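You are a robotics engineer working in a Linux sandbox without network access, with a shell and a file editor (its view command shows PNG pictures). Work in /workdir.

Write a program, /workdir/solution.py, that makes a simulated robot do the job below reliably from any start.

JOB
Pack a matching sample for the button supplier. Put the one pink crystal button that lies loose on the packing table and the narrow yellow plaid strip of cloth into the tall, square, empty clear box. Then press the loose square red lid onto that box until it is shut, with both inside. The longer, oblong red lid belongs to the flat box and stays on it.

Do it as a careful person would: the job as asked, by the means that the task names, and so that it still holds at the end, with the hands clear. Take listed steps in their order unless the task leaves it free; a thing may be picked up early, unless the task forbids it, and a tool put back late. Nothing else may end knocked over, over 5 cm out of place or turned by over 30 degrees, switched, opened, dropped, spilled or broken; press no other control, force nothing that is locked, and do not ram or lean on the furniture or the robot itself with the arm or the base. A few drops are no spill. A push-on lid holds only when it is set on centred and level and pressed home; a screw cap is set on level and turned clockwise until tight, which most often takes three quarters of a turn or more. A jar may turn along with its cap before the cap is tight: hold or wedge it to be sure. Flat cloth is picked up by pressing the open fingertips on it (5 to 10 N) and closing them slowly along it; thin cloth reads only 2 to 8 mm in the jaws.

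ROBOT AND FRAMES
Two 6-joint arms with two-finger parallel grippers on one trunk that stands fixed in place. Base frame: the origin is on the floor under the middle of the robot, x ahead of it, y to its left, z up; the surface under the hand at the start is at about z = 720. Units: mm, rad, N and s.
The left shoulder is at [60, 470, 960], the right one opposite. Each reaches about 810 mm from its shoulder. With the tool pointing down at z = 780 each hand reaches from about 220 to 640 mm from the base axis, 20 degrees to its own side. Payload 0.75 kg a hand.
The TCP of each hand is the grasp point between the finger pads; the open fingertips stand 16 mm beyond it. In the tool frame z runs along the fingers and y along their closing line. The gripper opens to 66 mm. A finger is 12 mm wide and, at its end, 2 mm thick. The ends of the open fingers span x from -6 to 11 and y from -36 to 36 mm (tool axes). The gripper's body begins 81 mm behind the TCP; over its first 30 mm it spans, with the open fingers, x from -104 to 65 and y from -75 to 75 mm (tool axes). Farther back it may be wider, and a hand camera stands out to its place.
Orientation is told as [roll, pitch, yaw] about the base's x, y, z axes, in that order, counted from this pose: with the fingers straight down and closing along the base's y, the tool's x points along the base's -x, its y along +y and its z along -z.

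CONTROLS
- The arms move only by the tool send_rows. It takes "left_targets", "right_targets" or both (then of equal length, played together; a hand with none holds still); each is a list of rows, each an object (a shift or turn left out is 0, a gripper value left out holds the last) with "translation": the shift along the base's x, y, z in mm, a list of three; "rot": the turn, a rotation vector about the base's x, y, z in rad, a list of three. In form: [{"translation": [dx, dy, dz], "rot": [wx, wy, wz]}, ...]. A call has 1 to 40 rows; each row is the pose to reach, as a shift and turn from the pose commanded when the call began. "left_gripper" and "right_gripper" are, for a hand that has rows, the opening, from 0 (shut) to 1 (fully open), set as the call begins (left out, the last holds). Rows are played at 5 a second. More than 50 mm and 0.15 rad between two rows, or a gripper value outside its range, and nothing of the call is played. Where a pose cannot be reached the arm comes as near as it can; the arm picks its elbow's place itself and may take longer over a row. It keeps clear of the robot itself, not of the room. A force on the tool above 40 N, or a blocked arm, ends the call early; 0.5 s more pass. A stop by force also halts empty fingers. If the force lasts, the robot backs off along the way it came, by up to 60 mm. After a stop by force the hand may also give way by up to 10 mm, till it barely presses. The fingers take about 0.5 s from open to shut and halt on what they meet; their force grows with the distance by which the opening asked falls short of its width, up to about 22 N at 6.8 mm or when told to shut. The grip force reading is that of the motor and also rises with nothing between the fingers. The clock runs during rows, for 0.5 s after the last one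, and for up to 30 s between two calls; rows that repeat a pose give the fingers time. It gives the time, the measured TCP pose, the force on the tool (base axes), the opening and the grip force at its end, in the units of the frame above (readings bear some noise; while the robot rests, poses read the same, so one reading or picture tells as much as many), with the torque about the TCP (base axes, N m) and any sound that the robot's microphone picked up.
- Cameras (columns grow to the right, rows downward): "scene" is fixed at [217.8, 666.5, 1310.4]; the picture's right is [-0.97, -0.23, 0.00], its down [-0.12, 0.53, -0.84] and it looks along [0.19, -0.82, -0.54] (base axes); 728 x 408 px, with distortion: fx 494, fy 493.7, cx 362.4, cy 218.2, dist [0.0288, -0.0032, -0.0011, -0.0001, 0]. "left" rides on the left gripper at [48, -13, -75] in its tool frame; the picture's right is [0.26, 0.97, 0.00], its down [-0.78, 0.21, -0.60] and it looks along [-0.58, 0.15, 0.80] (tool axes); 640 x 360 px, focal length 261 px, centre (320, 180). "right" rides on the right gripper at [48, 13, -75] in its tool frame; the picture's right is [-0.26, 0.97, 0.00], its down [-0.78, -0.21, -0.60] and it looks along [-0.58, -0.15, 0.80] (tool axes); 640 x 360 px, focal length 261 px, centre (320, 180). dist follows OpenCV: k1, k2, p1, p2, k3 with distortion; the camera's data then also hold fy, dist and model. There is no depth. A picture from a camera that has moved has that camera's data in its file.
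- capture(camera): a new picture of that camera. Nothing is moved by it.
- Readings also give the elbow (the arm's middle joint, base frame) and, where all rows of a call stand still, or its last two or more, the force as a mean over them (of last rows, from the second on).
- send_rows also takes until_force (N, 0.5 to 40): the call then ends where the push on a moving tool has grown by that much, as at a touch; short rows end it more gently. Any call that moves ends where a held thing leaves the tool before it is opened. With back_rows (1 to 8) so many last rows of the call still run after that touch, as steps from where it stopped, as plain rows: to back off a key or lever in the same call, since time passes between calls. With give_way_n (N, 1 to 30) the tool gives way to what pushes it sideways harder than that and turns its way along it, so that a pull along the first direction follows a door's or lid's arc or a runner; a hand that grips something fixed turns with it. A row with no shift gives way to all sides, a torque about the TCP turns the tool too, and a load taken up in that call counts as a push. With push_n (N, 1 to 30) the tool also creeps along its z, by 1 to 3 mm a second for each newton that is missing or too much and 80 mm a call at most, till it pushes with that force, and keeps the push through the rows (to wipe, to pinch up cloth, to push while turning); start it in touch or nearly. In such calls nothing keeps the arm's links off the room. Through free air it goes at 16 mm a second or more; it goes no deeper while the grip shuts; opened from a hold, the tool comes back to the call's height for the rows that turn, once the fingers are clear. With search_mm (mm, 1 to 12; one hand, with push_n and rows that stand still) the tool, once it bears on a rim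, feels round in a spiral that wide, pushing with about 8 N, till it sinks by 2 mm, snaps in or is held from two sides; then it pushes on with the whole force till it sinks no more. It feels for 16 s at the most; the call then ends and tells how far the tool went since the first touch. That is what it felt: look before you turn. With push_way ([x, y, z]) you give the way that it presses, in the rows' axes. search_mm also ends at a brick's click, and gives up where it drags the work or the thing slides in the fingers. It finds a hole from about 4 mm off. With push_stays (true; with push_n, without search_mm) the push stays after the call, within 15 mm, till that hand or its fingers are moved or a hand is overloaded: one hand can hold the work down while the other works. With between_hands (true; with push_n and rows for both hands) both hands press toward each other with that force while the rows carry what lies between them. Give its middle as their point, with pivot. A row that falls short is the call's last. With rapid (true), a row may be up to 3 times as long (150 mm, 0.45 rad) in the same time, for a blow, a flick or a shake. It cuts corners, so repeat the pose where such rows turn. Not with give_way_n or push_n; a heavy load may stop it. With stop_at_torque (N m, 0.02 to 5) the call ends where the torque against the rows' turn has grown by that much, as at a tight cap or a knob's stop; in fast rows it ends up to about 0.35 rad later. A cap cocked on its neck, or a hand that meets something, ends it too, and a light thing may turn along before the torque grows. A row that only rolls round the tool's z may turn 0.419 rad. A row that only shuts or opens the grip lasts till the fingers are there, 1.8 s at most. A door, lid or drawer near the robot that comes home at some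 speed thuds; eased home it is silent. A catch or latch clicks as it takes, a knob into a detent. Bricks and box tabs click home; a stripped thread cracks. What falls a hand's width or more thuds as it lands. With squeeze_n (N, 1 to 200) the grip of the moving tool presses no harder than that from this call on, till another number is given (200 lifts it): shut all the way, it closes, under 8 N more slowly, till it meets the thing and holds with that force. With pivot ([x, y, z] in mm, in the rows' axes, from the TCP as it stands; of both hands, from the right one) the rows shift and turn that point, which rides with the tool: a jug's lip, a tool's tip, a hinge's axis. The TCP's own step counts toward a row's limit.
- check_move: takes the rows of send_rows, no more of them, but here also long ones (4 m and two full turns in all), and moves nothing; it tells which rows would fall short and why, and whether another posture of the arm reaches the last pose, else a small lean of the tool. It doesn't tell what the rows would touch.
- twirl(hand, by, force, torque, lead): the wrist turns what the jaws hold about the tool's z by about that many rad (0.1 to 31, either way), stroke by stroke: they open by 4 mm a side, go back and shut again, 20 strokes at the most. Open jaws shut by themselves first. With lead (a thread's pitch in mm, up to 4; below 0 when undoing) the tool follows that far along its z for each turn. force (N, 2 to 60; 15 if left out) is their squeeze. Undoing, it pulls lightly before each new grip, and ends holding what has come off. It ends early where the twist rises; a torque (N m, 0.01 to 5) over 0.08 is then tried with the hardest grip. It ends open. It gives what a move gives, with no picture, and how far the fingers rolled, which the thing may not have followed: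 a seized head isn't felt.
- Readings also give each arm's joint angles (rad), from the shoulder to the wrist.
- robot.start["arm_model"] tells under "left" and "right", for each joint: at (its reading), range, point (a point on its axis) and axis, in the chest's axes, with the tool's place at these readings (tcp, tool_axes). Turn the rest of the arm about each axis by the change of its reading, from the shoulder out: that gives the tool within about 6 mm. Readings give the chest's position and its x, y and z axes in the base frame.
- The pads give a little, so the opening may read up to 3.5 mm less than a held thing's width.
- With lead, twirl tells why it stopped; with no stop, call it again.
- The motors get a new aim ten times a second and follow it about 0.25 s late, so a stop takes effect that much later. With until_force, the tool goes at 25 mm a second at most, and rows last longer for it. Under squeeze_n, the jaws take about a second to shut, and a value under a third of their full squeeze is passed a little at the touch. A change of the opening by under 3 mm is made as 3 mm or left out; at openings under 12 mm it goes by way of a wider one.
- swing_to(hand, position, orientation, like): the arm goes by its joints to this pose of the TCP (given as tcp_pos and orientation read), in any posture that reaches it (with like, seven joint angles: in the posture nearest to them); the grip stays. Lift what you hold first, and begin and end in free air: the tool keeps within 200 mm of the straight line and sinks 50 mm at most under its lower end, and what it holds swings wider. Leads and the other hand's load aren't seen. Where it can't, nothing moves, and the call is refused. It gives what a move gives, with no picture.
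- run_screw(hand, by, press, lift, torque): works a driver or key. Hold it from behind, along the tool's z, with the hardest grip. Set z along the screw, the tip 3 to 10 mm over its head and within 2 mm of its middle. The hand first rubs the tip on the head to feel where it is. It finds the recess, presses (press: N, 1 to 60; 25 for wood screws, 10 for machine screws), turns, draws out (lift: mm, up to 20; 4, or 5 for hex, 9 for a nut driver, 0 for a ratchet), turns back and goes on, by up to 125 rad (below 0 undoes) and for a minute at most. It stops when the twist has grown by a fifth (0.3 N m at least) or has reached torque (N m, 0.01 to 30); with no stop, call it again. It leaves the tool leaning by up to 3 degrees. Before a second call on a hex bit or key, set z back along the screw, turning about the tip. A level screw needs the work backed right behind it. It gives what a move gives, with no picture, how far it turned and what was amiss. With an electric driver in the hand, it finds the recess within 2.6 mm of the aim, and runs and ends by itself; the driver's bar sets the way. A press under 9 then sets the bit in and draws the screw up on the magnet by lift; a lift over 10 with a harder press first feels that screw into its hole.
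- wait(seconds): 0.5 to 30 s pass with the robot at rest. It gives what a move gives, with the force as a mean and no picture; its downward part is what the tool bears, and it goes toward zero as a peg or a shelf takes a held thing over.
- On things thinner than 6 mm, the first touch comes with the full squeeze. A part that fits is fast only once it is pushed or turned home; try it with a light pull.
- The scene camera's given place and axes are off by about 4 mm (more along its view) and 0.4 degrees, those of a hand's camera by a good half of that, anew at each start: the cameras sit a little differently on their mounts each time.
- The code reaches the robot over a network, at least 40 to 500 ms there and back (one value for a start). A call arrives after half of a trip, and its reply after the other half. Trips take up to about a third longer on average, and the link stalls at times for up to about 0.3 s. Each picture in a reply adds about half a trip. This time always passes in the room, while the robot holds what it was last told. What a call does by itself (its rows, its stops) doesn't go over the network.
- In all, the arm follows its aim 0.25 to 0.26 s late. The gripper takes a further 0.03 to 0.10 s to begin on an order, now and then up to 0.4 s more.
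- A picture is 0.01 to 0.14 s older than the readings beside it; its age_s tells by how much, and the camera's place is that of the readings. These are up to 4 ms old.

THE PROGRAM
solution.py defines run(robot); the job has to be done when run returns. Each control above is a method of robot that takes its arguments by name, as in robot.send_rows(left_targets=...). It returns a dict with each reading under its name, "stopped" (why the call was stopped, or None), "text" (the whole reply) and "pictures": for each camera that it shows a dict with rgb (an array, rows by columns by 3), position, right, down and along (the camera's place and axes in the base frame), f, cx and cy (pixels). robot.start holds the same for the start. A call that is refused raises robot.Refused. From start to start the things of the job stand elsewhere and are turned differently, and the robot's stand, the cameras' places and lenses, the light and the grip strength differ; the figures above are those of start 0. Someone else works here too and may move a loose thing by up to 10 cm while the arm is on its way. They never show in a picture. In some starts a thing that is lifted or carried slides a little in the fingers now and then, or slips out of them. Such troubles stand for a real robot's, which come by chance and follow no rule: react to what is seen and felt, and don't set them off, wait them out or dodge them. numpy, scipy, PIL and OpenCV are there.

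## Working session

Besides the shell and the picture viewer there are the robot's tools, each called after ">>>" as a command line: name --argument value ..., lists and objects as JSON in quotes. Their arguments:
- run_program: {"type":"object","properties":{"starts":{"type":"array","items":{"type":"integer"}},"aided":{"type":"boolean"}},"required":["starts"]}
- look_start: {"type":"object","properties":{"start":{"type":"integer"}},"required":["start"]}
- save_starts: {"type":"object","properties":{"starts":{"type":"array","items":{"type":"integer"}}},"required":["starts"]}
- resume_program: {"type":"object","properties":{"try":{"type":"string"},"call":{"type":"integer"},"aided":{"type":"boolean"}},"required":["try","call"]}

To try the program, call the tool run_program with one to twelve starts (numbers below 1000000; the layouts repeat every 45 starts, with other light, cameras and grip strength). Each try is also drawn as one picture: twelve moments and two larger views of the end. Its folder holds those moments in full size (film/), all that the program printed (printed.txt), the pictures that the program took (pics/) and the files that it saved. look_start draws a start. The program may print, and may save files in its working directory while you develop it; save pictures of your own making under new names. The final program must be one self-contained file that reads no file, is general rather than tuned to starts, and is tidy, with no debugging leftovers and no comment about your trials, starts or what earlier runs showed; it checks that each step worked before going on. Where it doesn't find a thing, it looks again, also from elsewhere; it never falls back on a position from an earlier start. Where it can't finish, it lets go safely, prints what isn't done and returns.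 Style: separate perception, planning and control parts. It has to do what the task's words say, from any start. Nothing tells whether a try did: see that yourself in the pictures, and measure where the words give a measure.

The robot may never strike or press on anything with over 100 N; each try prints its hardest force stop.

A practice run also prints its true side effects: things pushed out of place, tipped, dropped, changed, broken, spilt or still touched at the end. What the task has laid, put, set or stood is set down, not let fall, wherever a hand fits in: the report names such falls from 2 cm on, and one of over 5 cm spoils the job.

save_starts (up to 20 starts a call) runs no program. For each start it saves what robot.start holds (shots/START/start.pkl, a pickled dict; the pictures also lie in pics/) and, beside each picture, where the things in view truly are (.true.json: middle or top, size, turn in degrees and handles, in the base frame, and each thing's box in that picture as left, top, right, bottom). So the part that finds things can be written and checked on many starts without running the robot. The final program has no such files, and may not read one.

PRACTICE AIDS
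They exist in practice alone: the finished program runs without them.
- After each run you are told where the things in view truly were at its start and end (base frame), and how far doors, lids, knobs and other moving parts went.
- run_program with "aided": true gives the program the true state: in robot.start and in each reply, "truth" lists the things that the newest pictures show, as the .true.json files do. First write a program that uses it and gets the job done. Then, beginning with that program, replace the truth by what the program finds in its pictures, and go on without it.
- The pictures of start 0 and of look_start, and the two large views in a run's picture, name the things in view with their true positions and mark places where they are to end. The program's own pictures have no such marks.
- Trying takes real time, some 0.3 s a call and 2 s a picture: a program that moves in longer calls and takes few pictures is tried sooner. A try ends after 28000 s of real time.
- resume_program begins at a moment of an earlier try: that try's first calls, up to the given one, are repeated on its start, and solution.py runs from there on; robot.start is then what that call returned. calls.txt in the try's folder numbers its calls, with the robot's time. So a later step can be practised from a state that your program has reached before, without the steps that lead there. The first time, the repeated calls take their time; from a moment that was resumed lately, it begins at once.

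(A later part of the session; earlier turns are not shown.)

>>> run_program --starts '[33,40,34,35,36,42,44]' --aided true

```text
start 33: the program ran to its end; ended at 401 s after 225 calls; force stops 0; side effects: none; picture: runs/035_start33/film.png
truly, at the start (base frame, mm): crystal button middle [390.0, 89.0, 723.0], turned 54.0 degrees; tall lidded box middle [531.0, 50.0, 766.0], turned 71.0 degrees; plaid strip middle [476.0, 247.0, 721.0], its own corners [[433.0, 273.0, 721.0], [466.0, 204.0, 724.0], [501.0, 218.0, 721.0], [495.0, 254.0, 721.0]], 100% lying open; lid middle [447.0, -130.0, 791.0], turned -90.0 degrees; lid middle [490.0, -120.0, 779.0], turned 0.0 degrees; flat button box middle [490.0, -120.0, 750.0], turned 0.0 degrees; lilac crystal button middle [603.0, 237.0, 723.0], turned -6.0 degrees; lilac crystal button middle [614.0, 211.0, 723.0], turned 26.0 degrees; lilac crystal button middle [616.0, 230.0, 723.0], turned 4.0 degrees; lilac crystal button middle [617.0, 246.0, 723.0], turned -76.0 degrees; lilac crystal button middle [628.0, 218.0, 723.0], turned 86.0 degrees; small zip bag middle [634.0, 237.0, 724.0], its own corners [[582.0, 246.0, 725.0], [606.0, 192.0, 725.0], [687.0, 227.0, 722.0], [662.0, 282.0, 721.0]], 100% lying open; lilac crystal button middle [631.0, 251.0, 723.0], turned -36.0 degrees; lilac crystal button middle [636.0, 237.0, 723.0], turned -86.0 degrees; lilac crystal button middle [525.0, 434.0, 728.0], turned 84.0 degrees; lilac crystal button middle [548.0, 426.0, 732.0], turned -13.0 degrees
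truly, at the end (base frame, mm): tall lidded box middle [528.0, 48.0, 766.0], turned 71.0 degrees; plaid strip middle [520.0, 44.0, 727.0], its own corners [[486.0, 64.0, 725.0], [493.0, 18.0, 727.0], [531.0, 16.0, 725.0], [542.0, 50.0, 729.0]], 100% lying open; lilac crystal button middle [525.0, 434.0, 728.0], turned 84.0 degrees; lilac crystal button middle [524.0, 449.0, 728.0], turned 55.0 degrees; crystal button middle [523.0, 484.0, 727.0], turned -24.0 degrees; lilac crystal button middle [539.0, 437.0, 729.0], turned -66.0 degrees; lilac crystal button middle [538.0, 450.0, 730.0], turned 84.0 degrees; lilac crystal button middle [548.0, 426.0, 732.0], turned -13.0 degrees; crystal button middle [524.0, 499.0, 727.0], turned -37.0 degrees; narrow zip bag of seven lilac buttons middle [554.0, 438.0, 735.0], its own corners [[507.0, 461.0, 730.0], [510.0, 409.0, 729.0], [603.0, 414.0, 738.0], [599.0, 467.0, 739.0]], 100% lying open; lilac crystal button middle [551.0, 445.0, 732.0], turned -43.0 degrees; crystal button middle [541.0, 484.0, 727.0], turned 5.0 degrees; lilac crystal button middle [551.0, 480.0, 733.0], turned -53.0 degrees; lilac crystal button middle [557.0, 432.0, 727.0], turned -59.0 degrees; lilac crystal button middle [522.0, 534.0, 728.0], turned -72.0 degrees; narrow zip bag of eight lilac buttons middle [550.0, 492.0, 734.0], its own corners [[597.0, 468.0, 728.0], [594.0, 521.0, 729.0], [502.0, 516.0, 738.0], [505.0, 463.0, 737.0]], 100% lying open
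Trying again: the button is not in the fingers.
Done: the box is packed and shut.

start 40: the program ran to its end; ended at 471 s after 278 calls; force stops 0; side effects: none; picture: runs/035_start40/film.png
truly, at the start (base frame, mm): crystal button middle [405.0, 64.0, 723.0], turned -1.0 degrees; tall lidded box middle [518.0, 89.0, 766.0], turned -82.0 degrees; plaid strip middle [476.0, 247.0, 721.0], its own corners [[433.0, 273.0, 721.0], [466.0, 204.0, 724.0], [501.0, 218.0, 721.0], [495.0, 254.0, 721.0]], 100% lying open; lid middle [447.0, -130.0, 791.0], turned -90.0 degrees; lid middle [490.0, -120.0, 779.0], turned 0.0 degrees; flat button box middle [490.0, -120.0, 750.0], turned 0.0 degrees
truly, at the end (base frame, mm): crystal button middle [527.0, 98.0, 727.0], turned -17.0 degrees; tall lidded box middle [518.0, 89.0, 766.0], turned -82.0 degrees; plaid strip middle [500.0, 98.0, 730.0], its own corners [[479.0, 74.0, 725.0], [472.0, 87.0, 726.0], [510.0, 89.0, 729.0], [519.0, 113.0, 738.0]], 81% lying open; lid middle [341.0, -242.0, 728.0], turned 61.0 degrees; narrow zip bag of seven lilac buttons middle [554.0, 438.0, 735.0], its own corners [[507.0, 461.0, 730.0], [510.0, 409.0, 729.0], [603.0, 414.0, 738.0], [599.0, 467.0, 739.0]], 100% lying open; narrow zip bag of eight lilac buttons middle [550.0, 492.0, 734.0], its own corners [[597.0, 468.0, 728.0], [594.0, 521.0, 729.0], [502.0, 516.0, 738.0], [505.0, 463.0, 737.0]], 100% lying open; oblong tub middle [552.0, 492.0, 745.0], turned -87.0 degrees; narrow zip bag of lilac buttons and one blue middle [558.0, 438.0, 727.0], its own corners [[606.0, 414.0, 729.0], [603.0, 467.0, 729.0], [510.0, 462.0, 726.0], [513.0, 409.0, 725.0]], 100% lying open; narrow zip bag of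 blue buttons middle [553.0, 492.0, 727.0], its own corners [[505.0, 516.0, 729.0], [508.0, 463.0, 729.0], [601.0, 469.0, 726.0], [598.0, 521.0, 726.0]], 100% lying open; narrow zip bag of lilac buttons and one teal middle [552.0, 547.0, 734.0], its own corners [[505.0, 571.0, 729.0], [508.0, 519.0, 730.0], [601.0, 524.0, 737.0], [597.0, 577.0, 737.0]], 100% lying open; narrow zip bag of blue and lilac buttons middle [551.0, 547.0, 727.0], its own corners [[599.0, 523.0, 730.0], [596.0, 576.0, 728.0], [503.0, 571.0, 726.0], [506.0, 518.0, 726.0]], 100% lying open; lid middle [503.0, -112.0, 779.0], turned 1.0 degrees; narrow zip bag middle [631.0, 375.0, 722.0], its own corners [[591.0, 405.0, 721.0], [587.0, 350.0, 722.0], [667.0, 345.0, 723.0], [671.0, 400.0, 721.0]], 100% lying open
Trying again: the button is not in the fingers.
Trying again: the right hand was stopped: stopped in row 5 (right hand): the held thing left the tool; the commanded pose is now the measured one.
Trying again: the right hand was stopped: stopped in row 11 (right hand): the held thing left the tool; the commanded pose is now the measured one.
Trying again: the right hand was stopped: stopped in row 23 (right hand): the held thing left the tool; the commanded pose is now the measured one.
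Trying again: the right hand cannot reach where it should go.
Trying again: the right hand cannot reach where it should go.
Trying again: the right hand cannot reach where it should go.
Trying again: the right hand cannot reach where it should go.
Trying again: the right hand cannot reach where it should go.
Trying again: the right hand cannot reach where it should go.
Not done: the lid is not shut; the right hand cannot reach where it should go.

start 34: the program ran to its end; ended at 317 s after 191 calls; force stops 0; side effects: none; picture: runs/035_start34/film.png
truly, at the start (base frame, mm): tall lidded box middle [398.0, 107.0, 766.0], turned 7.0 degrees; plaid strip middle [426.0, 297.0, 721.0], its own corners [[383.0, 323.0, 721.0], [416.0, 254.0, 724.0], [451.0, 268.0, 721.0], [445.0, 304.0, 721.0]], 100% lying open; lid middle [397.0, -80.0, 791.0], turned -90.0 degrees; lid middle [440.0, -70.0, 779.0], turned 0.0 degrees; flat button box middle [440.0, -70.0, 750.0], turned 0.0 degrees; square tub middle [590.0, -230.0, 754.0], turned -90.0 degrees; lilac crystal button middle [552.0, 287.0, 723.0], turned -6.0 degrees; lilac crystal button middle [564.0, 262.0, 723.0], turned 26.0 degrees; lilac crystal button middle [566.0, 280.0, 723.0], turned 5.0 degrees; lilac crystal button middle [567.0, 297.0, 723.0], turned -76.0 degrees; lilac crystal button middle [578.0, 268.0, 723.0], turned 86.0 degrees; small zip bag middle [584.0, 287.0, 724.0], its own corners [[532.0, 296.0, 725.0], [556.0, 242.0, 725.0], [637.0, 278.0, 722.0], [612.0, 332.0, 721.0]], 100% lying open; lilac crystal button middle [581.0, 301.0, 723.0], turned -36.0 degrees; lilac crystal button middle [586.0, 287.0, 723.0], turned -86.0 degrees; lilac crystal button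 middle [595.0, 275.0, 723.0], turned -28.0 degrees; lilac crystal button middle [475.0, 484.0, 728.0], turned 84.0 degrees
truly, at the end (base frame, mm): lid middle [398.0, 99.0, 811.0], turned -173.0 degrees; oblong tub middle [502.0, 543.0, 745.0], turned -87.0 degrees; lilac crystal button middle [552.0, 287.0, 723.0], turned -6.0 degrees; narrow zip bag middle [581.0, 425.0, 722.0], its own corners [[541.0, 455.0, 721.0], [537.0, 401.0, 722.0], [617.0, 395.0, 723.0], [621.0, 450.0, 721.0]], 100% lying open; lilac crystal button middle [567.0, 297.0, 723.0], turned -76.0 degrees; lilac crystal button middle [566.0, 280.0, 723.0], turned 5.0 degrees; lilac crystal button middle [564.0, 262.0, 723.0], turned 26.0 degrees; lilac crystal button middle [581.0, 301.0, 723.0], turned -36.0 degrees; small zip bag middle [584.0, 287.0, 724.0], its own corners [[532.0, 296.0, 725.0], [556.0, 242.0, 725.0], [637.0, 278.0, 722.0], [612.0, 332.0, 721.0]], 100% lying open; lilac crystal button middle [578.0, 268.0, 723.0], turned 86.0 degrees; lilac crystal button middle [586.0, 287.0, 723.0], turned -86.0 degrees; lid middle [441.0, -69.0, 779.0], turned 0.0 degrees; lilac crystal button middle [595.0, 275.0, 723.0], turned -28.0 degrees; square tub middle [590.0, -230.0, 754.0], turned -90.0 degrees; medium zip bag middle [625.0, 439.0, 721.0], its own corners [[587.0, 396.0, 720.0], [653.0, 389.0, 722.0], [662.0, 480.0, 720.0], [597.0, 487.0, 720.0]], 100% lying open; medium zip bag middle [633.0, 454.0, 725.0], its own corners [[597.0, 409.0, 725.0], [663.0, 405.0, 724.0], [669.0, 497.0, 727.0], [603.0, 501.0, 728.0]], 100% lying open
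Done: the box is packed and shut.

start 35: the program ran to its end; ended at 335 s after 208 calls; force stops 0; side effects: none; picture: runs/035_start35/film.png
truly, at the start (base frame, mm): crystal button middle [483.0, 193.0, 723.0], turned 112.0 degrees; tall lidded box middle [510.0, 86.0, 766.0], turned 69.0 degrees; plaid strip middle [476.0, 297.0, 721.0], its own corners [[433.0, 323.0, 721.0], [466.0, 254.0, 724.0], [501.0, 268.0, 721.0], [495.0, 304.0, 721.0]], 100% lying open; lid middle [447.0, -80.0, 791.0], turned -90.0 degrees; lid middle [490.0, -70.0, 779.0], turned 0.0 degrees; flat button box middle [490.0, -70.0, 750.0], turned 0.0 degrees; square tub middle [640.0, -230.0, 754.0], turned -90.0 degrees; lilac crystal button middle [603.0, 287.0, 723.0], turned -6.0 degrees; lilac crystal button middle [614.0, 261.0, 723.0], turned 26.0 degrees
truly, at the end (base frame, mm): tall lidded box middle [519.0, 83.0, 766.0], turned 69.0 degrees; lilac crystal button middle [525.0, 484.0, 728.0], turned 84.0 degrees; lilac crystal button middle [534.0, 474.0, 729.0], turned 42.0 degrees; lilac crystal button middle [539.0, 487.0, 729.0], turned -66.0 degrees; lilac crystal button middle [548.0, 476.0, 732.0], turned -13.0 degrees; narrow zip bag of seven lilac buttons middle [554.0, 488.0, 735.0], its own corners [[507.0, 511.0, 730.0], [510.0, 459.0, 729.0], [603.0, 464.0, 738.0], [599.0, 517.0, 739.0]], 100% lying open; lilac crystal button middle [557.0, 482.0, 727.0], turned -59.0 degrees; narrow zip bag of lilac buttons and one blue middle [558.0, 488.0, 727.0], its own corners [[606.0, 464.0, 729.0], [603.0, 517.0, 729.0], [510.0, 512.0, 726.0], [513.0, 459.0, 725.0]], 100% lying open; lilac crystal button middle [571.0, 479.0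, 727.0], turned 77.0 degrees; oblong tub middle [552.0, 542.0, 745.0], turned -87.0 degrees; lilac crystal button middle [588.0, 476.0, 727.0], turned -25.0 degrees; lilac crystal button middle [588.0, 492.0, 727.0], turned -63.0 degrees; lid middle [519.0, 83.0, 811.0], turned 69.0 degrees; lilac crystal button middle [603.0, 287.0, 723.0], turned -6.0 degrees; narrow zip bag middle [631.0, 425.0, 722.0], its own corners [[591.0, 455.0, 721.0], [587.0, 400.0, 722.0], [667.0, 395.0, 723.0], [671.0, 450.0, 721.0]], 100% lying open; lilac crystal button middle [617.0, 296.0, 723.0], turned -76.0 degrees
Trying again: the fingers missed the box's edge.
Trying again: the box is no longer where it was.
Done: the box is packed and shut.

start 36: the program ran to its end; ended at 353 s after 219 calls; force stops 1, the hardest at 40 N; side effects: none; picture: runs/035_start36/film.png
truly, at the start (base frame, mm): crystal button middle [208.0, 107.0, 723.0], turned -152.0 degrees; tall lidded box middle [524.0, 92.0, 766.0], turned -68.0 degrees; plaid strip middle [426.0, 247.0, 721.0], its own corners [[383.0, 273.0, 721.0], [416.0, 204.0, 724.0], [451.0, 218.0, 721.0], [445.0, 254.0, 721.0]], 100% lying open; lid middle [397.0, -130.0, 791.0], turned -90.0 degrees; lid middle [440.0, -120.0, 779.0], turned 0.0 degrees; flat button box middle [440.0, -120.0, 750.0], turned 0.0 degrees; lilac crystal button middle [552.0, 237.0, 723.0], turned -6.0 degrees; lilac crystal button middle [564.0, 212.0, 723.0], turned 26.0 degrees; lilac crystal button middle [566.0, 230.0, 723.0], turned 5.0 degrees; lilac crystal button middle [578.0, 218.0, 723.0], turned 86.0 degrees; lilac crystal button middle [567.0, 247.0, 723.0], turned -76.0 degrees; small zip bag middle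 [584.0, 237.0, 724.0], its own corners [[532.0, 246.0, 725.0], [556.0, 192.0, 725.0], [637.0, 228.0, 722.0], [612.0, 282.0, 721.0]], 100% lying open; lilac crystal button middle [586.0, 237.0, 723.0], turned -86.0 degrees; lilac crystal button middle [581.0, 251.0, 723.0], turned -36.0 degrees; lilac crystal button middle [595.0, 225.0, 723.0], turned -28.0 degrees; lilac crystal button middle [484.0, 424.0, 729.0], turned 42.0 degrees
truly, at the end (base frame, mm): tall lidded box middle [527.0, 88.0, 766.0], turned -67.0 degrees; lilac crystal button middle [475.0, 434.0, 728.0], turned 84.0 degrees; lilac crystal button middle [474.0, 449.0, 728.0], turned 55.0 degrees; lilac crystal button middle [484.0, 424.0, 729.0], turned 42.0 degrees; lilac crystal button middle [489.0, 437.0, 729.0], turned -66.0 degrees; crystal button middle [473.0, 484.0, 727.0], turned -24.0 degrees; lilac crystal button middle [488.0, 450.0, 730.0], turned 84.0 degrees; lilac crystal button middle [498.0, 426.0, 732.0], turned -13.0 degrees; narrow zip bag of seven lilac buttons middle [504.0, 438.0, 735.0], its own corners [[457.0, 461.0, 730.0], [460.0, 409.0, 729.0], [553.0, 414.0, 738.0], [549.0, 467.0, 739.0]], 100% lying open; crystal button middle [474.0, 499.0, 727.0], turned -37.0 degrees; lilac crystal button middle [501.0, 445.0, 732.0], turned -43.0 degrees; lilac crystal button middle [501.0, 480.0, 733.0], turned -53.0 degrees; crystal button middle [491.0, 484.0, 727.0], turned 5.0 degrees; narrow zip bag of eight lilac buttons middle [500.0, 492.0, 734.0], its own corners [[547.0, 468.0, 728.0], [544.0, 521.0, 729.0], [452.0, 516.0, 738.0], [455.0, 463.0, 737.0]], 100% lying open; lilac crystal button middle [499.0, 494.0, 733.0], turned -33.0 degrees; lilac crystal button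 middle [507.0, 432.0, 727.0], turned -59.0 degrees
Trying again: the left hand was stopped: stopped in row 1 (left hand): the force on the tool passed its limit at 40 N (the readings are from after the stop); the commanded pose is now the measured one.
Done: the box is packed and shut.

start 42: the program ran to its end; ended at 321 s after 190 calls; force stops 0; side effects: none; picture: runs/035_start42/film.png
truly, at the start (base frame, mm): crystal button middle [397.0, 164.0, 723.0], turned 58.0 degrees; tall lidded box middle [411.0, 29.0, 766.0], turned -16.0 degrees; plaid strip middle [476.0, 197.0, 721.0], its own corners [[433.0, 223.0, 721.0], [466.0, 154.0, 724.0], [501.0, 168.0, 721.0], [495.0, 204.0, 721.0]], 100% lying open; lid middle [447.0, -180.0, 791.0], turned -90.0 degrees; lid middle [490.0, -170.0, 779.0], turned 0.0 degrees; flat button box middle [490.0, -170.0, 750.0], turned 0.0 degrees; square tub middle [640.0, -330.0, 754.0], turned -90.0 degrees
truly, at the end (base frame, mm): tall lidded box middle [415.0, 27.0, 766.0], turned -16.0 degrees; lilac crystal button middle [524.0, 399.0, 728.0], turned 55.0 degrees; lilac crystal button middle [525.0, 384.0, 728.0], turned 84.0 degrees; crystal button middle [523.0, 434.0, 727.0], turned -24.0 degrees; crystal button middle [524.0, 449.0, 727.0], turned -37.0 degrees; lilac crystal button middle [534.0, 374.0, 729.0], turned 42.0 degrees; lilac crystal button middle [522.0, 484.0, 728.0], turned -72.0 degrees; lilac crystal button middle [538.0, 400.0, 730.0], turned 84.0 degrees; lilac crystal button middle [539.0, 387.0, 729.0], turned -66.0 degrees; crystal button middle [541.0, 434.0, 727.0], turned 5.0 degrees; crystal button middle [538.0, 451.0, 727.0], turned -80.0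 degrees; lilac crystal button middle [548.0, 376.0, 732.0], turned -13.0 degrees; lilac crystal button middle [549.0, 444.0, 733.0], turned -33.0 degrees; lilac crystal button middle [551.0, 430.0, 733.0], turned -53.0 degrees; narrow zip bag of eight lilac buttons middle [550.0, 442.0, 734.0], its own corners [[597.0, 418.0, 728.0], [594.0, 471.0, 729.0], [502.0, 466.0, 738.0], [505.0, 413.0, 737.0]], 100% lying open; narrow zip bag of seven lilac buttons middle [554.0, 388.0, 735.0], its own corners [[507.0, 411.0, 730.0], [510.0, 359.0, 729.0], [603.0, 364.0, 738.0], [599.0, 417.0, 739.0]], 100% lying open
Done: the box is packed and shut.

start 44: the program ran to its end; ended at 358 s after 188 calls; force stops 0; side effects: none; picture: runs/035_start44/film.png
truly, at the start (base frame, mm): crystal button middle [339.0, 203.0, 723.0], turned 158.0 degrees; tall lidded box middle [384.0, 42.0, 766.0], turned -145.0 degrees; plaid strip middle [426.0, 247.0, 721.0], its own corners [[383.0, 273.0, 721.0], [416.0, 204.0, 724.0], [451.0, 218.0, 721.0], [445.0, 254.0, 721.0]], 100% lying open; lid middle [397.0, -130.0, 791.0], turned -90.0 degrees; lid middle [440.0, -120.0, 779.0], turned 0.0 degrees; flat button box middle [440.0, -120.0, 750.0], turned 0.0 degrees; lilac crystal button middle [564.0, 211.0, 723.0], turned 26.0 degrees; lilac crystal button middle [553.0, 237.0, 723.0], turned -6.0 degrees; lilac crystal button middle [566.0, 230.0, 723.0], turned 4.0 degrees; lilac crystal button middle [578.0, 218.0, 723.0], turned 86.0 degrees; lilac crystal button middle [567.0, 246.0, 723.0], turned -76.0 degrees; small zip bag middle [584.0, 237.0, 724.0], its own corners [[532.0, 246.0, 725.0], [556.0, 192.0, 725.0], [637.0, 227.0, 722.0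], [612.0, 282.0, 721.0]], 100% lying open; lilac crystal button middle [586.0, 237.0, 723.0], turned -86.0 degrees; lilac crystal button middle [581.0, 251.0, 723.0], turned -36.0 degrees; lilac crystal button middle [595.0, 225.0, 723.0], turned -28.0 degrees; square tub middle [590.0, -280.0, 754.0], turned -90.0 degrees
truly, at the end (base frame, mm): tall lidded box middle [392.0, 34.0, 766.0], turned -144.0 degrees; lilac crystal button middle [475.0, 434.0, 728.0], turned 84.0 degrees; lilac crystal button middle [474.0, 449.0, 728.0], turned 55.0 degrees; lilac crystal button middle [484.0, 424.0, 729.0], turned 42.0 degrees; lilac crystal button middle [489.0, 437.0, 729.0], turned -66.0 degrees; crystal button middle [473.0, 484.0, 727.0], turned -24.0 degrees; lilac crystal button middle [488.0, 450.0, 730.0], turned 84.0 degrees; lilac crystal button middle [498.0, 426.0, 732.0], turned -13.0 degrees; narrow zip bag of seven lilac buttons middle [504.0, 438.0, 735.0], its own corners [[457.0, 461.0, 730.0], [460.0, 409.0, 729.0], [553.0, 414.0, 738.0], [549.0, 467.0, 739.0]], 100% lying open; crystal button middle [474.0, 499.0, 727.0], turned -37.0 degrees; lilac crystal button middle [501.0, 445.0, 732.0], turned -43.0 degrees; crystal button middle [491.0, 484.0, 727.0], turned 5.0 degrees; lilac crystal button middle [501.0, 480.0, 733.0], turned -53.0 degrees; lilac crystal button middle [507.0, 432.0, 727.0], turned -59.0 degrees; narrow zip bag of eight lilac buttons middle [500.0, 492.0, 734.0], its own corners [[547.0, 468.0, 728.0], [544.0, 521.0, 729.0], [452.0, 516.0, 738.0], [455.0, 463.0, 737.0]], 100% lying open; lilac crystal button middle [499.0, 494.0, 733.0], turned -33.0 degrees
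Done: the box is packed and shut.
```

```bash
cd /workdir && cat sm.sh ev.sh; wc -l runs/035_start40/events.txt; ./sm.sh 035_start40 130 280 150 | cut -c1-170 | head -130
```

```text
#!/bin/bash
# sm.sh RUN from to : short events (no plain moves)
./ev.sh $1 ${2:-0} ${3:-9999} 400 | grep -v "^ mv" | sed -E 's/box\[[^]]*\] y[-0-9]+ t[0-9.]+ T\[[^]]*\] y[-0-9]+ t0 ?//; s/ obl:[-0-9./]+//; s/ t=[0-9.]+//' | cut -c1-${4:-170}
#!/bin/bash
# ev.sh RUN from to : events between call numbers, shortened
f=$(ls -d /workdir/runs/$1 /workdir/runs/$1* 2>/dev/null|head -1)/events.txt
awk -v a=${2:-0} -v b=${3:-99999} '{ if (match($0,/#[0-9]+/)) n=substr($0,RSTART+1,RLENGTH-1)+0; if (n>=a && n<=b) print }' $f | sed -E 's/ +/ /g; s/\[ /[/g; s/ \]/]/g; s/\.0([],]| )/\1/g; s/, /,/g' | cut -c1-${4:-200}
347 runs/035_start40/events.txt
== deposit #130
 see #132 right lid:1.00/1.00/0 box:0.95/0.95/0 lid[452.5 -128.6 790.3] y-0 t6.6 T[447,-130,791] y-90 t7
 see #134 right lid:1.00/1.00/0 box:0.97/0.97/0 lid[452.6 -128.5 790.3] y-0 t6.6 T[447,-130,791] y-90 t7
 grip l 34 -> 33.4
 see #142 right lid:1.00/1.00/0 box:0.97/0.97/0 lid[452.7 -128.4 790.3] y-0 t6.6 T[447,-130,791] y-90 t7
 see #145 right lid:1.00/0.53/1 box:1.00/0.92/1 lid[452.8 -128.6 790.3] y-0 t6.6 T[447,-130,791] y-90 t7
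 sight strip right [271.4 -24. 721.] [262,-29,732]
== close_box #145
 see #147 right lid:1.00/1.00/1 box:0.72/0.25/0 lid[452.8 -128.4 790.4] y-0 t6.6 T[447,-130,791] y-90 t7
== pick_lid #147
== position_box #147 right
 see #149 left lid:1.00/0.86/0 box:0.96/0.96/1 lid[452.7 -128.3 790.3] y-0 t6.6 T[447,-130,791] y-90 t7
 see #151 right lid:0.98/0.48/1 box:- lid[452.7 -128.2 790.3] y-0 t6.6 T[447,-130,791] y-90 t7
 grip r 17 -> 17.5
 grip r 0 -> 10.6
== set_lid_on #162
 see #164 left lid:0.98/0.54/0 box:0.93/0.87/0 lid[448.6 -126.1 854.] y-1 t7.2 T[443,-128,853] y-90 t7
 !! None stopped in row 5 (right hand): the held thing left the tool; the commanded pose is now the measured one
PRINT Trying again: the right hand was stopped: stopped in row 5 (right hand): the held thing left the tool; the commanded pose is now the measured on
== recover #165
 grip r 26 -> 25.8
== close_box #166
 see #169 right box:1.00/0.42/0
 find lid right True obl:0.62/0.30/0 obl:0.30/0.15/0 obl:0.32/0.15/0 obl:0.33/0.16/0 lid:1.00/0.91/0 [381.8 -151.4 761.9]
== confirm_lid #169 right
 see #171 right lid:1.00/1.00/0 box:0.97/0.28/0 lid[382. -151.6 762.4] y111 t36.1 T[376,-153,763] y-69 t36
 see #173 right lid:1.00/1.00/0 box:0.96/0.50/0 lid[381.7 -151.5 762.6] y111 t36 T[376,-153,763] y-69 t36
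== pick_lid #173
== position_box #173 right
 see #175 left lid:0.85/0.85/0 box:0.81/0.67/0 lid[382.1 -151.6 762.2] y111 t35.8 T[376,-153,763] y-69 t36
 see #178 right lid:1.00/0.24/0 box:1.00/0.19/1
 grip r 17 -> 17.5
 grip r 0 -> 11.0
 !! None stopped in row 11 (right hand): the held thing left the tool; the commanded pose is now the measured one
PRINT Trying again: the right hand was stopped: stopped in row 11 (right hand): the held thing left the tool; the commanded pose is now the measured o
== recover #191
 grip r 26 -> 25.8
== close_box #192
 see #195 right lid:1.00/0.24/1 box:0.94/0.43/0
 find lid right True obl:0.52/0.17/0 obl:0.51/0.17/0 obl:1.00/0.81/22 lid:1.00/1.00/0 obl:1.00/1.00/1 [384.8 -147.4 762.8]
== confirm_lid #195 right
 see #197 right lid:1.00/1.00/1 box:0.91/0.29/0 lid[384.8 -148.2 763.] y-154 t35.6 T[378,-150,763] y-65 t35
 see #199 right lid:1.00/1.00/0 box:0.98/0.49/0 lid[384.4 -148.6 762.8] y-154 t35.5 T[378,-150,763] y-65 t35
== pick_lid #199
== position_box #199 right
 see #201 left lid:0.87/0.87/0 box:0.90/0.76/1 lid[384.3 -148.2 762.3] y-154 t35.3 T[378,-150,763] y-65 t35
 see #204 right lid:1.00/0.24/1 box:1.00/0.19/1
 grip r 17 -> 17.5
 grip r 0 -> 11.0
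== set_lid_on #217
 see #219 left lid:1.00/0.24/1 lid:0.90/0.80/2 lid[381.2 -154.6 879.7] y-154 t33.4 T[374,-155,878] y-67 t34
 !! None stopped in row 23 (right hand): the held thing left the tool; the commanded pose is now the measured one
PRINT Trying again: the right hand was stopped: stopped in row 23 (right hand): the held thing left the tool; the commanded pose is now the measured o
== recover #220
 grip r 26 -> 25.8
== close_box #221
 see #224 right box:0.70/0.46/1 obl:1.00/0.41/0 
 find lid right True obl:0.24/0.11/0 obl:0.28/0.11/1 obl:0.32/0.13/0 obl:0.30/0.12/0 lid:0.83/0.83/0 [399.4 -54. 768.1]
== confirm_lid #224 right
 see #226 right lid:0.94/0.81/2 box:0.34/0.10/0 lid[399.7 -54.2 766.2] y-120 t37.9 T[395,-56,764] y-30 t143
 see #228 right lid:0.86/0.84/1 box:0.69/0.41/1 lid[399.1 -54.3 766.3] y-120 t37.7 T[395,-56,764] y-30 t143
== pick_lid #228
== position_box #228 right
 see #230 left lid:0.71/0.69/1 box:0.77/0.62/4 lid[398.7 -53.5 765.1] y-120 t37.5 T[395,-56,764] y-30 t143
 see #232 right lid:0.95/0.32/0 box:- lid[398.7 -53.5 765.1] y-120 t37.4 T[395,-56,764] y-30 t143
 grip r 17 -> 17.1
 grip r 0 -> 2.3
== turn_lid_over #245
PRINT Trying again: the right hand cannot reach where it should go.
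== recover #246
== close_box #246
== turn_lid_over #246
PRINT Trying again: the right hand cannot reach where it should go.
== recover #246
== close_box #246
== turn_lid_over #246
PRINT Trying again: the right hand cannot reach where it should go.
== recover #246
== close_box #246
== turn_lid_over #246
PRINT Trying again: the right hand cannot reach where it should go.
== recover #246
== close_box #246
== turn_lid_over #246
PRINT Trying again: the right hand cannot reach where it should go.
== recover #246
== close_box #246
== turn_lid_over #246
PRINT Trying again: the right hand cannot reach where it should go.
== recover #246
== close_box #246
== turn_lid_over #246
== recover #246
== set_down #246
 grip r 26 -> 26.2
== recover #251
 grip r 26.2 -> 26.2
== restore_box #254
 see #256 right box:0.67/0.63/13 box:0.67/0.63/13
 find box right False box:0.67/0.64/1 box:0.68/0.65/1 box:0.69/0.66/1 box:0.43/0.26/0 box:0.45/0.28/0 box:0.44/0.27/0 
 see #258 right box:0.66/0.66/11 box:0.66/0.66/11
 find box right True box:0.75/0.70/1 box:0.75/0.70/1 box:0.75/0.70/0 box:0.75/0.70/0 [258.5 -29.2 719.9]
== slide_box #258
 see #261 left box:0.84/0.84/8 
 see #263 left box:0.64/0.26/3
 see #265 left box:0.64/0.26/3 box:0.81/0.81/2 
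 grip l 17 -> 16.7
 grip l 0 -> 6.8
 grip l 28 -> 27.7
 see #277 left box:1.00/1.00/1 
== recover #277
PRINT Not done: the lid is not shut; the right hand cannot reach where it should go.
cpu 16.710351156
```

View /workdir/runs/035_start40/film.png

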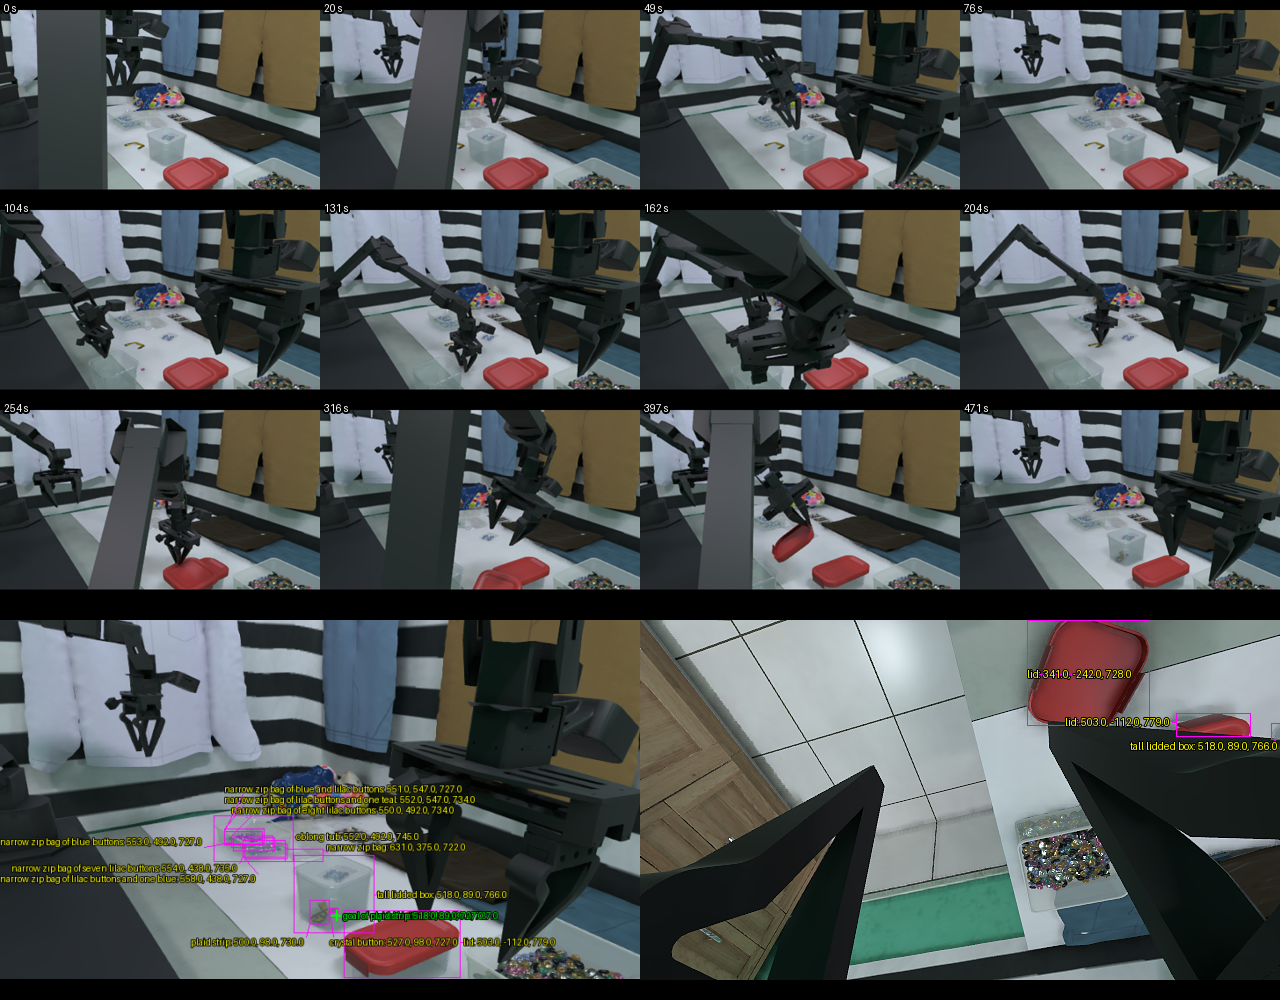

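```bash
cd /workdir && ./ev.sh 035_start40 40 110 190 | grep -v "^ see" | head -90
```

```text
 mv #40 l [290. 400. 1000.] miss [5.3 2.6 1.7] op 66.1 F [11.5,-4.4,2.1] str 355 
 mv #41 r [426.6 -1.1 919.9] miss [-1.5 -5.7 -8.4] op 66.1 F [-13.8,-19.4,-3] str 537 
 mv #43 r [290. -400. 1000.] miss [3.4 -2.2 9.7] op 66.1 F [12.3,4.2,3.7] str 355 
 mv #44 l [352.3 109.4 912.6] miss [-9.9 -1.1 -0.4] op 66.1 F [-10,13.6,-2.6] str 499 
 sight button left [409.4 66.8 722.6] [405,64,723]
 mv #46 l [409.6 269.9 911.2] miss [0.6 -0.1 1.5] op 66.1 F [14.6,-8.9,-0.6] str 441 
 sight strip left [475.4 247.3 721.] [476,247,721]
== pack #47 t=80.9 button
 mv #48 l [357.8 102.2 912.8] miss [0.8 0.3 -1.4] op 66.1 F [-12,15,-2.3] str 508 
 sight button left [409.3 66.5 722.6] [405,64,723]
== pick #49 t=83.2 button
== position_box #49 t=83.2 left
== slide_box #49 t=83.2
 mv #50 l [445.4 134.3 951.2] miss [-1.1 -2.3 1.2] op 66.1 F [-14.1,11.2,-2.1] str 529 
 mv #52 l [500.9 144.2 843.4] miss [1.3 4. -2.4] op 33.1 F [3,-2.1,5] str 515 
 mv #54 l [506.1 145. 827.2] miss [-1. -1.7 0.5] op 33.1 F [-12.9,9.9,2.3] str 515 
 mv #55 l [511.9 145.8 809.2] miss [-0.6 -2. 0.7] op 33.1 F [-13.7,11.1,3.7] str 517 
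 mv #56 l [514.7 146.2 800.6] miss [1.3 0.8 0.3] op 33.1 F [-11.7,9,3.8] str 518 
 grip l 17 -> 17.1
 grip l 0 -> 6.5
 mv #60 l [277.2 29.4 802.6] miss [-1.2 2. 2.4] op 6.5 F [-4.4,16,2.1] str 478 touch
 mv #61 l [277.2 29.4 797.2] miss [-1.2 1.1 3.3] op 6.5 F [-3,5.9,8.4] str 478 touch
 grip l 28 -> 27.7
 mv #63 l [261.6 29.6 838.8] miss [-2.1 -0.4 1.9] op 27.7 F [0.6,2,-8] str 480 
 mv #64 l [245. 24.6 961.5] miss [2. -0.7 2.1] op 65.7 F [-0.6,0.7,-8] str 534 
 mv #66 l [409.3 66.5 855.] miss [0.8 -0.6 -3.2] op 31.5 F [-14.2,15,0.3] str 549 
 mv #67 l [409.3 66.5 765.] miss [-2.6 1.4 1.] op 31.5 F [1.5,-2.8,5.2] str 538 
 mv #69 l [410.5 66.3 744.] miss [-1.4 0. -1.1] op 31.5 F [-12.4,13,4.8] str 538 
 mv #70 l [410.5 66.3 730.] miss [1.9 -0.1 1.] op 31.5 F [-3.6,4,4.2] str 539 
 mv #71 l [410.5 66.3 726.] miss [-1.2 -1.8 -2.1] op 31.5 F [-13.6,14.7,3.6] str 539 touch
 mv #73 l [410.5 66.3 722.] miss [-1.8 -1.1 -1.8] op 31.5 F [-10.4,10,5.3] str 539 touch
 mv #75 l [410.5 66.3 718.] miss [-0.8 -2.2 1.6] op 31.2 F [-4.7,6.6,8.7] str 539 touch
 grip l 20 -> 20.9
 grip l 0 -> 0.8
PRINT Trying again: the button is not in the fingers.
== recover #77 t=129.5
 grip l 26 -> 25.5
 grip l 25.5 -> 25.8
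 mv #80 l [410.2 62.9 759.8] miss [-3.3 0.2 -2.4] op 25.8 F [4.8,-5.6,-8.3] str 540 
 mv #81 l [406.8 63.1 855.] miss [2.1 -1. 1.2] op 25.8 F [0.5,-0.4,-8.2] str 551 
== pack #81 t=135.9 button
 mv #82 l [358.7 99.4 910.6] miss [4.2 2.4 2.4] op 65.7 F [12.3,-15.3,-1] str 510 
 sight button left [410.6 73.3 722.6] [406,70,723]
== pick #83 t=138.1 button
== position_box #83 t=138.1 left
 mv #84 l [410.6 73.3 855.] miss [-3.1 0. -0.6] op 31.5 F [-15.7,16.2,-0.4] str 546 
 mv #85 l [410.6 73.3 765.] miss [0.2 -0. -0.6] op 31.5 F [2.9,-2.7,4.2] str 535 
 mv #87 l [412. 72. 744.] miss [-0.3 -0.6 0.6] op 31.5 F [-12.1,13.8,4.3] str 537 
 mv #88 l [412. 72. 730.] miss [-0.2 -0.7 -0.2] op 31.5 F [-8.7,8.3,5] str 537 
 mv #89 l [412. 72. 726.] miss [0.6 -2.2 2.7] op 31.5 F [1.2,-1.3,4.6] str 537 touch
 mv #90 l [412. 72. 724.] miss [0.2 -1.7 1.8] op 31.5 F [-1.3,1.4,4.8] str 537 touch
 mv #93 l [412. 72. 718.] miss [0.2 -1.7 2.1] op 31.5 F [-7.2,7,10.4] str 538 touch
 grip l 20 -> 21.3
 grip l 0 -> 12.5
 mv #96 l [412.3 70.6 755.1] miss [-0.8 0.9 -0.6] op 12.5 F [13.7,-15.6,-7.5] str 537 
== deposit #96 t=153.5
 mv #97 r [223.2 -266.5 945.5] miss [-2.1 -2.6 -2.2] op 66.1 F [10.9,2.6,2.9] str 223 
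 mv #99 l [280.4 -25.2 855.] miss [-0.2 -0.8 0.6] op 12.5 F [2.6,-3,3.7] str 559 
 mv #101 l [280.4 -25.2 821.] miss [-0.4 0.3 -0.1] op 12.5 F [0.8,-4.1,5.5] str 553 
 mv #102 l [280.4 -25.2 784.] miss [1. 1.3 -1.9] op 12.5 F [-0.9,0,5] str 549 
 mv #103 l [280.4 -25.2 748.] miss [-2.7 -0.7 1.9] op 12.5 F [0.6,-3.3,4.3] str 547 
 mv #104 l [280.4 -25.2 734.] miss [2. -0.7 -0.8] op 12.5 F [-5.3,10.5,5] str 548 
 grip l 26 -> 26.2
 mv #106 l [280.4 -25.2 855.] miss [-2. 0.6 1.5] op 26.2 F [2.1,-2.9,-7.8] str 559 
 mv #107 r [223.3 -266.5 945.4] miss [0.2 -1.1 -0.2] op 66.1 F [4.1,-0.5,-3.9] str 223 
 mv #109 l [290. 400. 1000.] miss [3.5 1.5 4.7] op 66.1 F [9.9,-3.6,0.2] str 355 
 mv #110 r [239.6 -73.5 909.8] miss [-10.1 6.8 -5.2] op 66.1 F [-6.3,-16.6,-4.8] str 471 
```

```bash
cd /workdir && cat src/z_dev.py; cat slips.py; cat t42.py
```

```text
# ---- development logging (not part of the final program)
import pickle, time, traceback, zlib
np.set_printoptions(suppress=True, precision=1, linewidth=200)
LOG = []; TRUTH = {}; EV = []
def note(*a):
    EV.append(' '.join(str(x) for x in a))
class Spy:
    def __init__(s, robot): s.r = robot; s.start = robot.start; s.Refused = robot.Refused; LOG.append(('start', None, s.slim(robot.start))); s.truth(robot.start)
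    def slim(s, rep):
        rep = dict(rep); rep['pictures'] = {k: {**v, 'rgb': None} for k, v in rep.get('pictures', {}).items()}; rep['truth'] = [x for x in rep.get('truth', []) if 'lilac' not in x['name'] and x['centre'][1] < 400]; return rep
    def truth(s, rep):
        for x in rep.get('truth', []):
            n = {'tall lidded box': 'box', 'plaid strip': 'strip', 'crystal button': 'button'}.get(x['name'], x['name'])
            if n == 'lid' and x['size'][0] > 150: n = 'oblong lid'
            if n == 'button' and x['centre'][1] > 370 and x['centre'][0] > 440 or n == 'lid' and x['centre'][1] > 350: continue
            TRUTH[n] = x
    def send_rows(s, **k):
        rep = s.r.send_rows(**k); LOG.append(('send', k, s.slim(rep)))
        if rep.get('heard') or rep['stopped']: note('   !!', rep.get('heard'), rep['stopped'])
        return rep
    def capture(s, **k):
        rep = s.r.capture(**k); LOG.append(('cap', k, s.slim(rep))); s.truth(rep); return rep
def wrap_method(cls, name, after):
    f = getattr(cls, name)
    def g(self, *a, **k):
        r = f(self, *a, **k); after(self, r, *a, **k); return r
    setattr(cls, name, g)
def before_method(cls, name):
    f = getattr(cls, name)
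    def g(self, *a, **k):
        note(f'== {name} #{len(LOG)-1} t={self.link.reading["time_s"]}', *[getattr(x, 'name', x) for x in a if isinstance(x, (str, Load, dict))]); return f(self, *a, **k)
    setattr(cls, name, g)
FITS = []
def _match(w, fit, picture, name): FITS.append(f'{name[:3]}:' + ('-' if fit is None else f'{fit.support:.2f}/{fit.coverage:.2f}/{fit.surprise:.0f}'))
def _observe(j, r, camera, **k):
    o = []
    for n in sorted(r[1]):
        p = j.world._locate(n, r[0].joints, j.world.state)[0]; t = TRUTH.get(n)
        if n != 'oblong lid': o.append(f"{n}{p[:3,3]} y{yaw_of(p)/DEGREE:.0f} t{tilt_of(p)/DEGREE:.1f}" + (f" T{t['centre']} y{t['yaw']} t{t['tilt']}" if t else ''))
    note(f'  see #{len(LOG)-1}', camera, *FITS[-6:][:3], *o); FITS.clear()
def _move(a, miss, *goals, **k): k.get('touching') and k.get('pace') == 4 and abs(miss[2]) < 1.2 or note(f'  mv #{len(LOG)-1}', a.side[0], goals[-1][:3, 3], 'miss', miss, 'op', a.opening(), 'F', a.link.reading[a.side + '_force'], 'str', round(a.chain.stretch(goals[-1])), 'touch' if k.get('touching') else '')
def _sight(j, r, name, picture): note('  sight', name, picture.camera, r, TRUTH.get(name, {}).get('centre', ''))
wrap_method(World, 'match', _match); wrap_method(Job, 'observe', _observe); wrap_method(Arm, 'move', _move); wrap_method(Job, 'sight', _sight)
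wrap_method(Arm, 'grip', lambda a, r, o: note('  grip', a.side[0], o, '->', r))
wrap_method(World, 'find', lambda w, r, p, n: (note('  find', n, p.camera, r, *FITS[-6:], w.pose(n)[:3, 3] if r else ''), FITS.clear()))
for _n in 'survey calibrate slide_box position_box restore_box pick deposit pack pick_lid turn_lid_over confirm_lid set_lid_on press_lid close_box set_down recover'.split(): before_method(Job, _n)
_run = run; _print = print
def print(*a): note('PRINT', *a); _print(*a)
def run(robot):
    t0 = time.process_time()
    try: _run(Spy(robot))
    except Exception: note(traceback.format_exc()); _print(traceback.format_exc()[-600:])
    finally:
        note('cpu', time.process_time() - t0)
        open('events.txt', 'w').write('\n'.join(EV) + '\n')
        if type(robot).__name__ != 'Fake': pickle.dump(LOG, open('log.pkl', 'wb'))
import pickle,glob,sys,re
exec(open('src/a_base.py').read())
np.set_printoptions(suppress=True,precision=1,linewidth=200)
for d in sorted(glob.glob('runs/'+sys.argv[1])):
    try: L=pickle.load(open(d+'/log.pkl','rb'))
    except Exception: continue
    t0={}
    for i,(k,kw,r) in enumerate(L):
        if k!='send': continue
        s='left' if 'left_targets' in kw else 'right'
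        if kw.get(s+'_gripper')==0: t0[s]=(r['time_s'],r[s+'_opening'],np.array(r[s+'_tcp_pos']),r[s+'_finger_force'])
        if r['stopped'] and 'left the tool' in r['stopped']:
            n=int(re.search(r'row (\d+)',r['stopped']).group(1)); rows=kw[s+'_targets']; T=np.array([[0]*6]+[x['translation']+x['rot'] for x in rows]); D=np.diff(T,axis=0)
            pr=[x for x in L[:i] if x[0]=='send'][-1][2]
            print(d[5:],i,s[0],'row',n,'/',len(rows),'dt',round(r['time_s']-t0[s][0],1),'grip',t0[s][1],t0[s][3],'before',pr[s+'_opening'],'moved',np.array(r[s+'_tcp_pos'])-t0[s][2],'heard',r.get('heard'))
            print('    steps',[f'{np.linalg.norm(x[:3]):.0f}/{np.linalg.norm(x[3:])/DEGREE:.0f}' for x in D[:n+1]])
import sys,pickle,os,glob
run_dir=os.path.abspath(sorted(glob.glob(f'runs/{sys.argv[1]}*'))[0]); last=int(sys.argv[2])
log=pickle.load(open(run_dir+'/log.pkl','rb'))
exec(open(sys.argv[3] if len(sys.argv)>3 else run_dir+'/solution.py').read())
from pic import picmap
PM=picmap(run_dir)
def fat(rep,i):
    rep=dict(rep); rep['pictures']={k:{**v,'rgb':cv2.imread(PM[i] if i else f'{run_dir}/pics/000_{k}.png')[...,::-1].copy()} for k,v in rep.get('pictures',{}).items()}; return rep
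class Done(BaseException): pass
class Fake:
    class Refused(Exception): pass
    def __init__(s): s.i=0; s.start=fat(log[0][2],0)
    def nxt(s,kind):
        s.i+=1
        if s.i>last or s.i>=len(log) or log[s.i][0]!=kind: raise Done()
        s.last=fat(log[s.i][2],s.i); return s.last
    def send_rows(s,**k): return s.nxt('send')
    def capture(s,**k): return s.nxt('cap')
F=Fake()
wrap_method(Planner,'box_route',lambda p,r,*a:_print('route',None if r is None else [q[:2,3] for q in r[::3]+r[-1:]]))
wrap_method(Planner,'slide_grip',lambda p,r,*a:_print('grip',r[0],r[2] and r[2][-1][:2,3]))
wrap_method(Job,'plan_pick',lambda p,r,*a:_print('pick',r[0],r[1][:3,3],r[1][:3,2]))
os.makedirs('/tmp/rp',exist_ok=True); os.chdir('/tmp/rp')
try: run(F)
except Done: pass
```

```bash
cd /workdir && grep -n -B16 -A14 "button is not in" runs/035_start33/events.txt | sed -E 's/ +/ /g' | cut -c1-170; python3 slips.py '03[1-5]*' | cut -c1-200
```

```text
72- grip l 0 -> 6.5
73- mv #59 l [297.7 257.1 802.6] miss [ 5.4 -2.9 3.4] op 6.5 F [10.6, -9.9, -7.5] str 268 touch
74- mv #60 l [297.7 257.1 796.2] miss [ 5.2 -4.5 6.9] op 6.5 F [0.1, -0.2, 9.8] str 267 touch
75- grip l 28 -> 27.7
76- mv #62 l [289.4 258. 844.9] miss [ 0.9 1.3 -0.6] op 27.7 F [2.2, -0.2, -12.6] str 270 
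77- mv #63 l [233. 238.6 960. ] miss [ 2.8 -3.1 6.1] op 65.7 F [-6.1, 10.3, -6.8] str 365 
78- see #64 left lid:1.00/1.00/0 obl:0.98/0.97/1 box:0.95/0.95/0 box[284.7 201. 720. ] y72 t0.0 T[294.0, 198.0, 766.0] y71.0 t0 lid[ 438.6 -127.4 791. ] y0 t6.6 T[447.0, 
79- mv #65 l [381.2 91.9 855. ] miss [-2.8 1.2 -1.9] op 31.5 F [-15.0, 16.4, -1.7] str 514 
80- mv #66 l [381.2 91.9 765. ] miss [ 1.4 -1.4 -0.7] op 31.5 F [3.0, -3.6, 6.5] str 502 
81- see #67 left lid:- obl:- box:-
82- mv #68 l [381.4 91.1 744. ] miss [-1.6 -0.9 0.3] op 31.5 F [-6.8, 7.4, 5.6] str 502 
83- mv #69 l [381.4 91.1 730. ] miss [ 0.2 0.8 -0.8] op 31.5 F [-11.3, 12.2, 6.1] str 503 
84- mv #74 l [381.4 91.1 718. ] miss [-1.3 -1. 2.6] op 31.5 F [-7.8, 10.2, 9.9] str 503 touch
85- grip l 20 -> 20.5
86- grip l 0 -> 12.2
87- mv #77 l [379.1 87. 756.1] miss [-2.5 0.7 -3.1] op 4.2 F [8.6, -8.2, -8.5] str 504 
88:PRINT Trying again: the button is not in the fingers.
89-== recover #77 t=132.4
90- grip l 26 -> 26.2
91- grip l 26.2 -> 26.2
92- mv #80 l [377.5 86.7 795.4] miss [ 1. -0.6 1.8] op 26.2 F [1.1, 0.0, -9.1] str 507 
93- mv #81 l [378.5 86.1 855. ] miss [-0.3 0.3 0.5] op 26.2 F [-1.8, 1.9, -9.3] str 518 
94-== pack #81 t=139.2 button
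95- mv #82 l [323.8 126.9 909.1] miss [ 0.3 -3.1 1.5] op 66.1 F [13.7, -15.1, -1.9] str 468 
96- see #83 left lid:1.00/0.77/1 obl:0.92/0.92/0 box:0.94/0.17/0 lid[ 438.5 -127.5 791.1] y0 t6.6 T[447.0, -130.0, 791.0] y-90.0 t7
97- sight button left [396.3 108.3 722.6] [405.0, 105.0, 723.0]
98-== pick #83 t=140.9 button
99-== position_box #83 t=140.9 left
100- mv #84 l [396.3 108.3 855. ] miss [ 0.6 3.3 -1.4] op 31.9 F [-14.8, 15.1, -0.1] str 511 
101- mv #85 l [396.3 108.3 765. ] miss [-0.1 -0.9 -0.4] op 31.9 F [4.5, -3.4, 5.4] str 500 
102- see #86 left lid:- obl:- box:-
031_start10 138 r row 6 / 6 dt 4.1 grip 10.9 31.3 before 10.9 moved [-2.3  1.  59.5] heard None
    steps ['8/0', '8/0', '8/0', '8/0', '8/0', '0/0']
031_start10 164 r row 18 / 29 dt 9.3 grip 10.9 30.6 before 10.9 moved [-123.5   47.9   53.8] heard None
    steps ['9/6', '7/6', '7/6', '7/6', '7/6', '7/6', '7/6', '7/6', '7/6', '7/6', '7/6', '7/6', '7/6', '8/6', '8/6', '8/6', '8/6', '8/6', '8/6']
035_start40 165 r row 5 / 16 dt 6.9 grip 10.6 30.9 before 10.6 moved [-73.2  10.8  62.7] heard None
    steps ['17/7', '15/7', '16/7', '16/7', '16/7', '16/7']
035_start40 191 r row 11 / 11 dt 5.0 grip 11.0 30.8 before 11.0 moved [ -7.1  -6.7 113.3] heard None
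    steps ['14/1', '10/0', '10/0', '10/0', '10/0', '10/0', '10/0', '10/0', '10/0', '10/0', '0/0']
035_start40 220 r row 23 / 29 dt 11.8 grip 11.0 31.0 before 11.0 moved [-154.3   50.    64.6] heard None
    steps ['18/7', '7/7', '7/7', '7/7', '7/7', '7/7', '7/7', '7/7', '7/7', '7/7', '7/7', '7/7', '7/7', '7/7', '7/7', '7/7', '8/7', '8/7', '8/7', '8/7', '8/7', '8/7', '8/7', '8/7']
```

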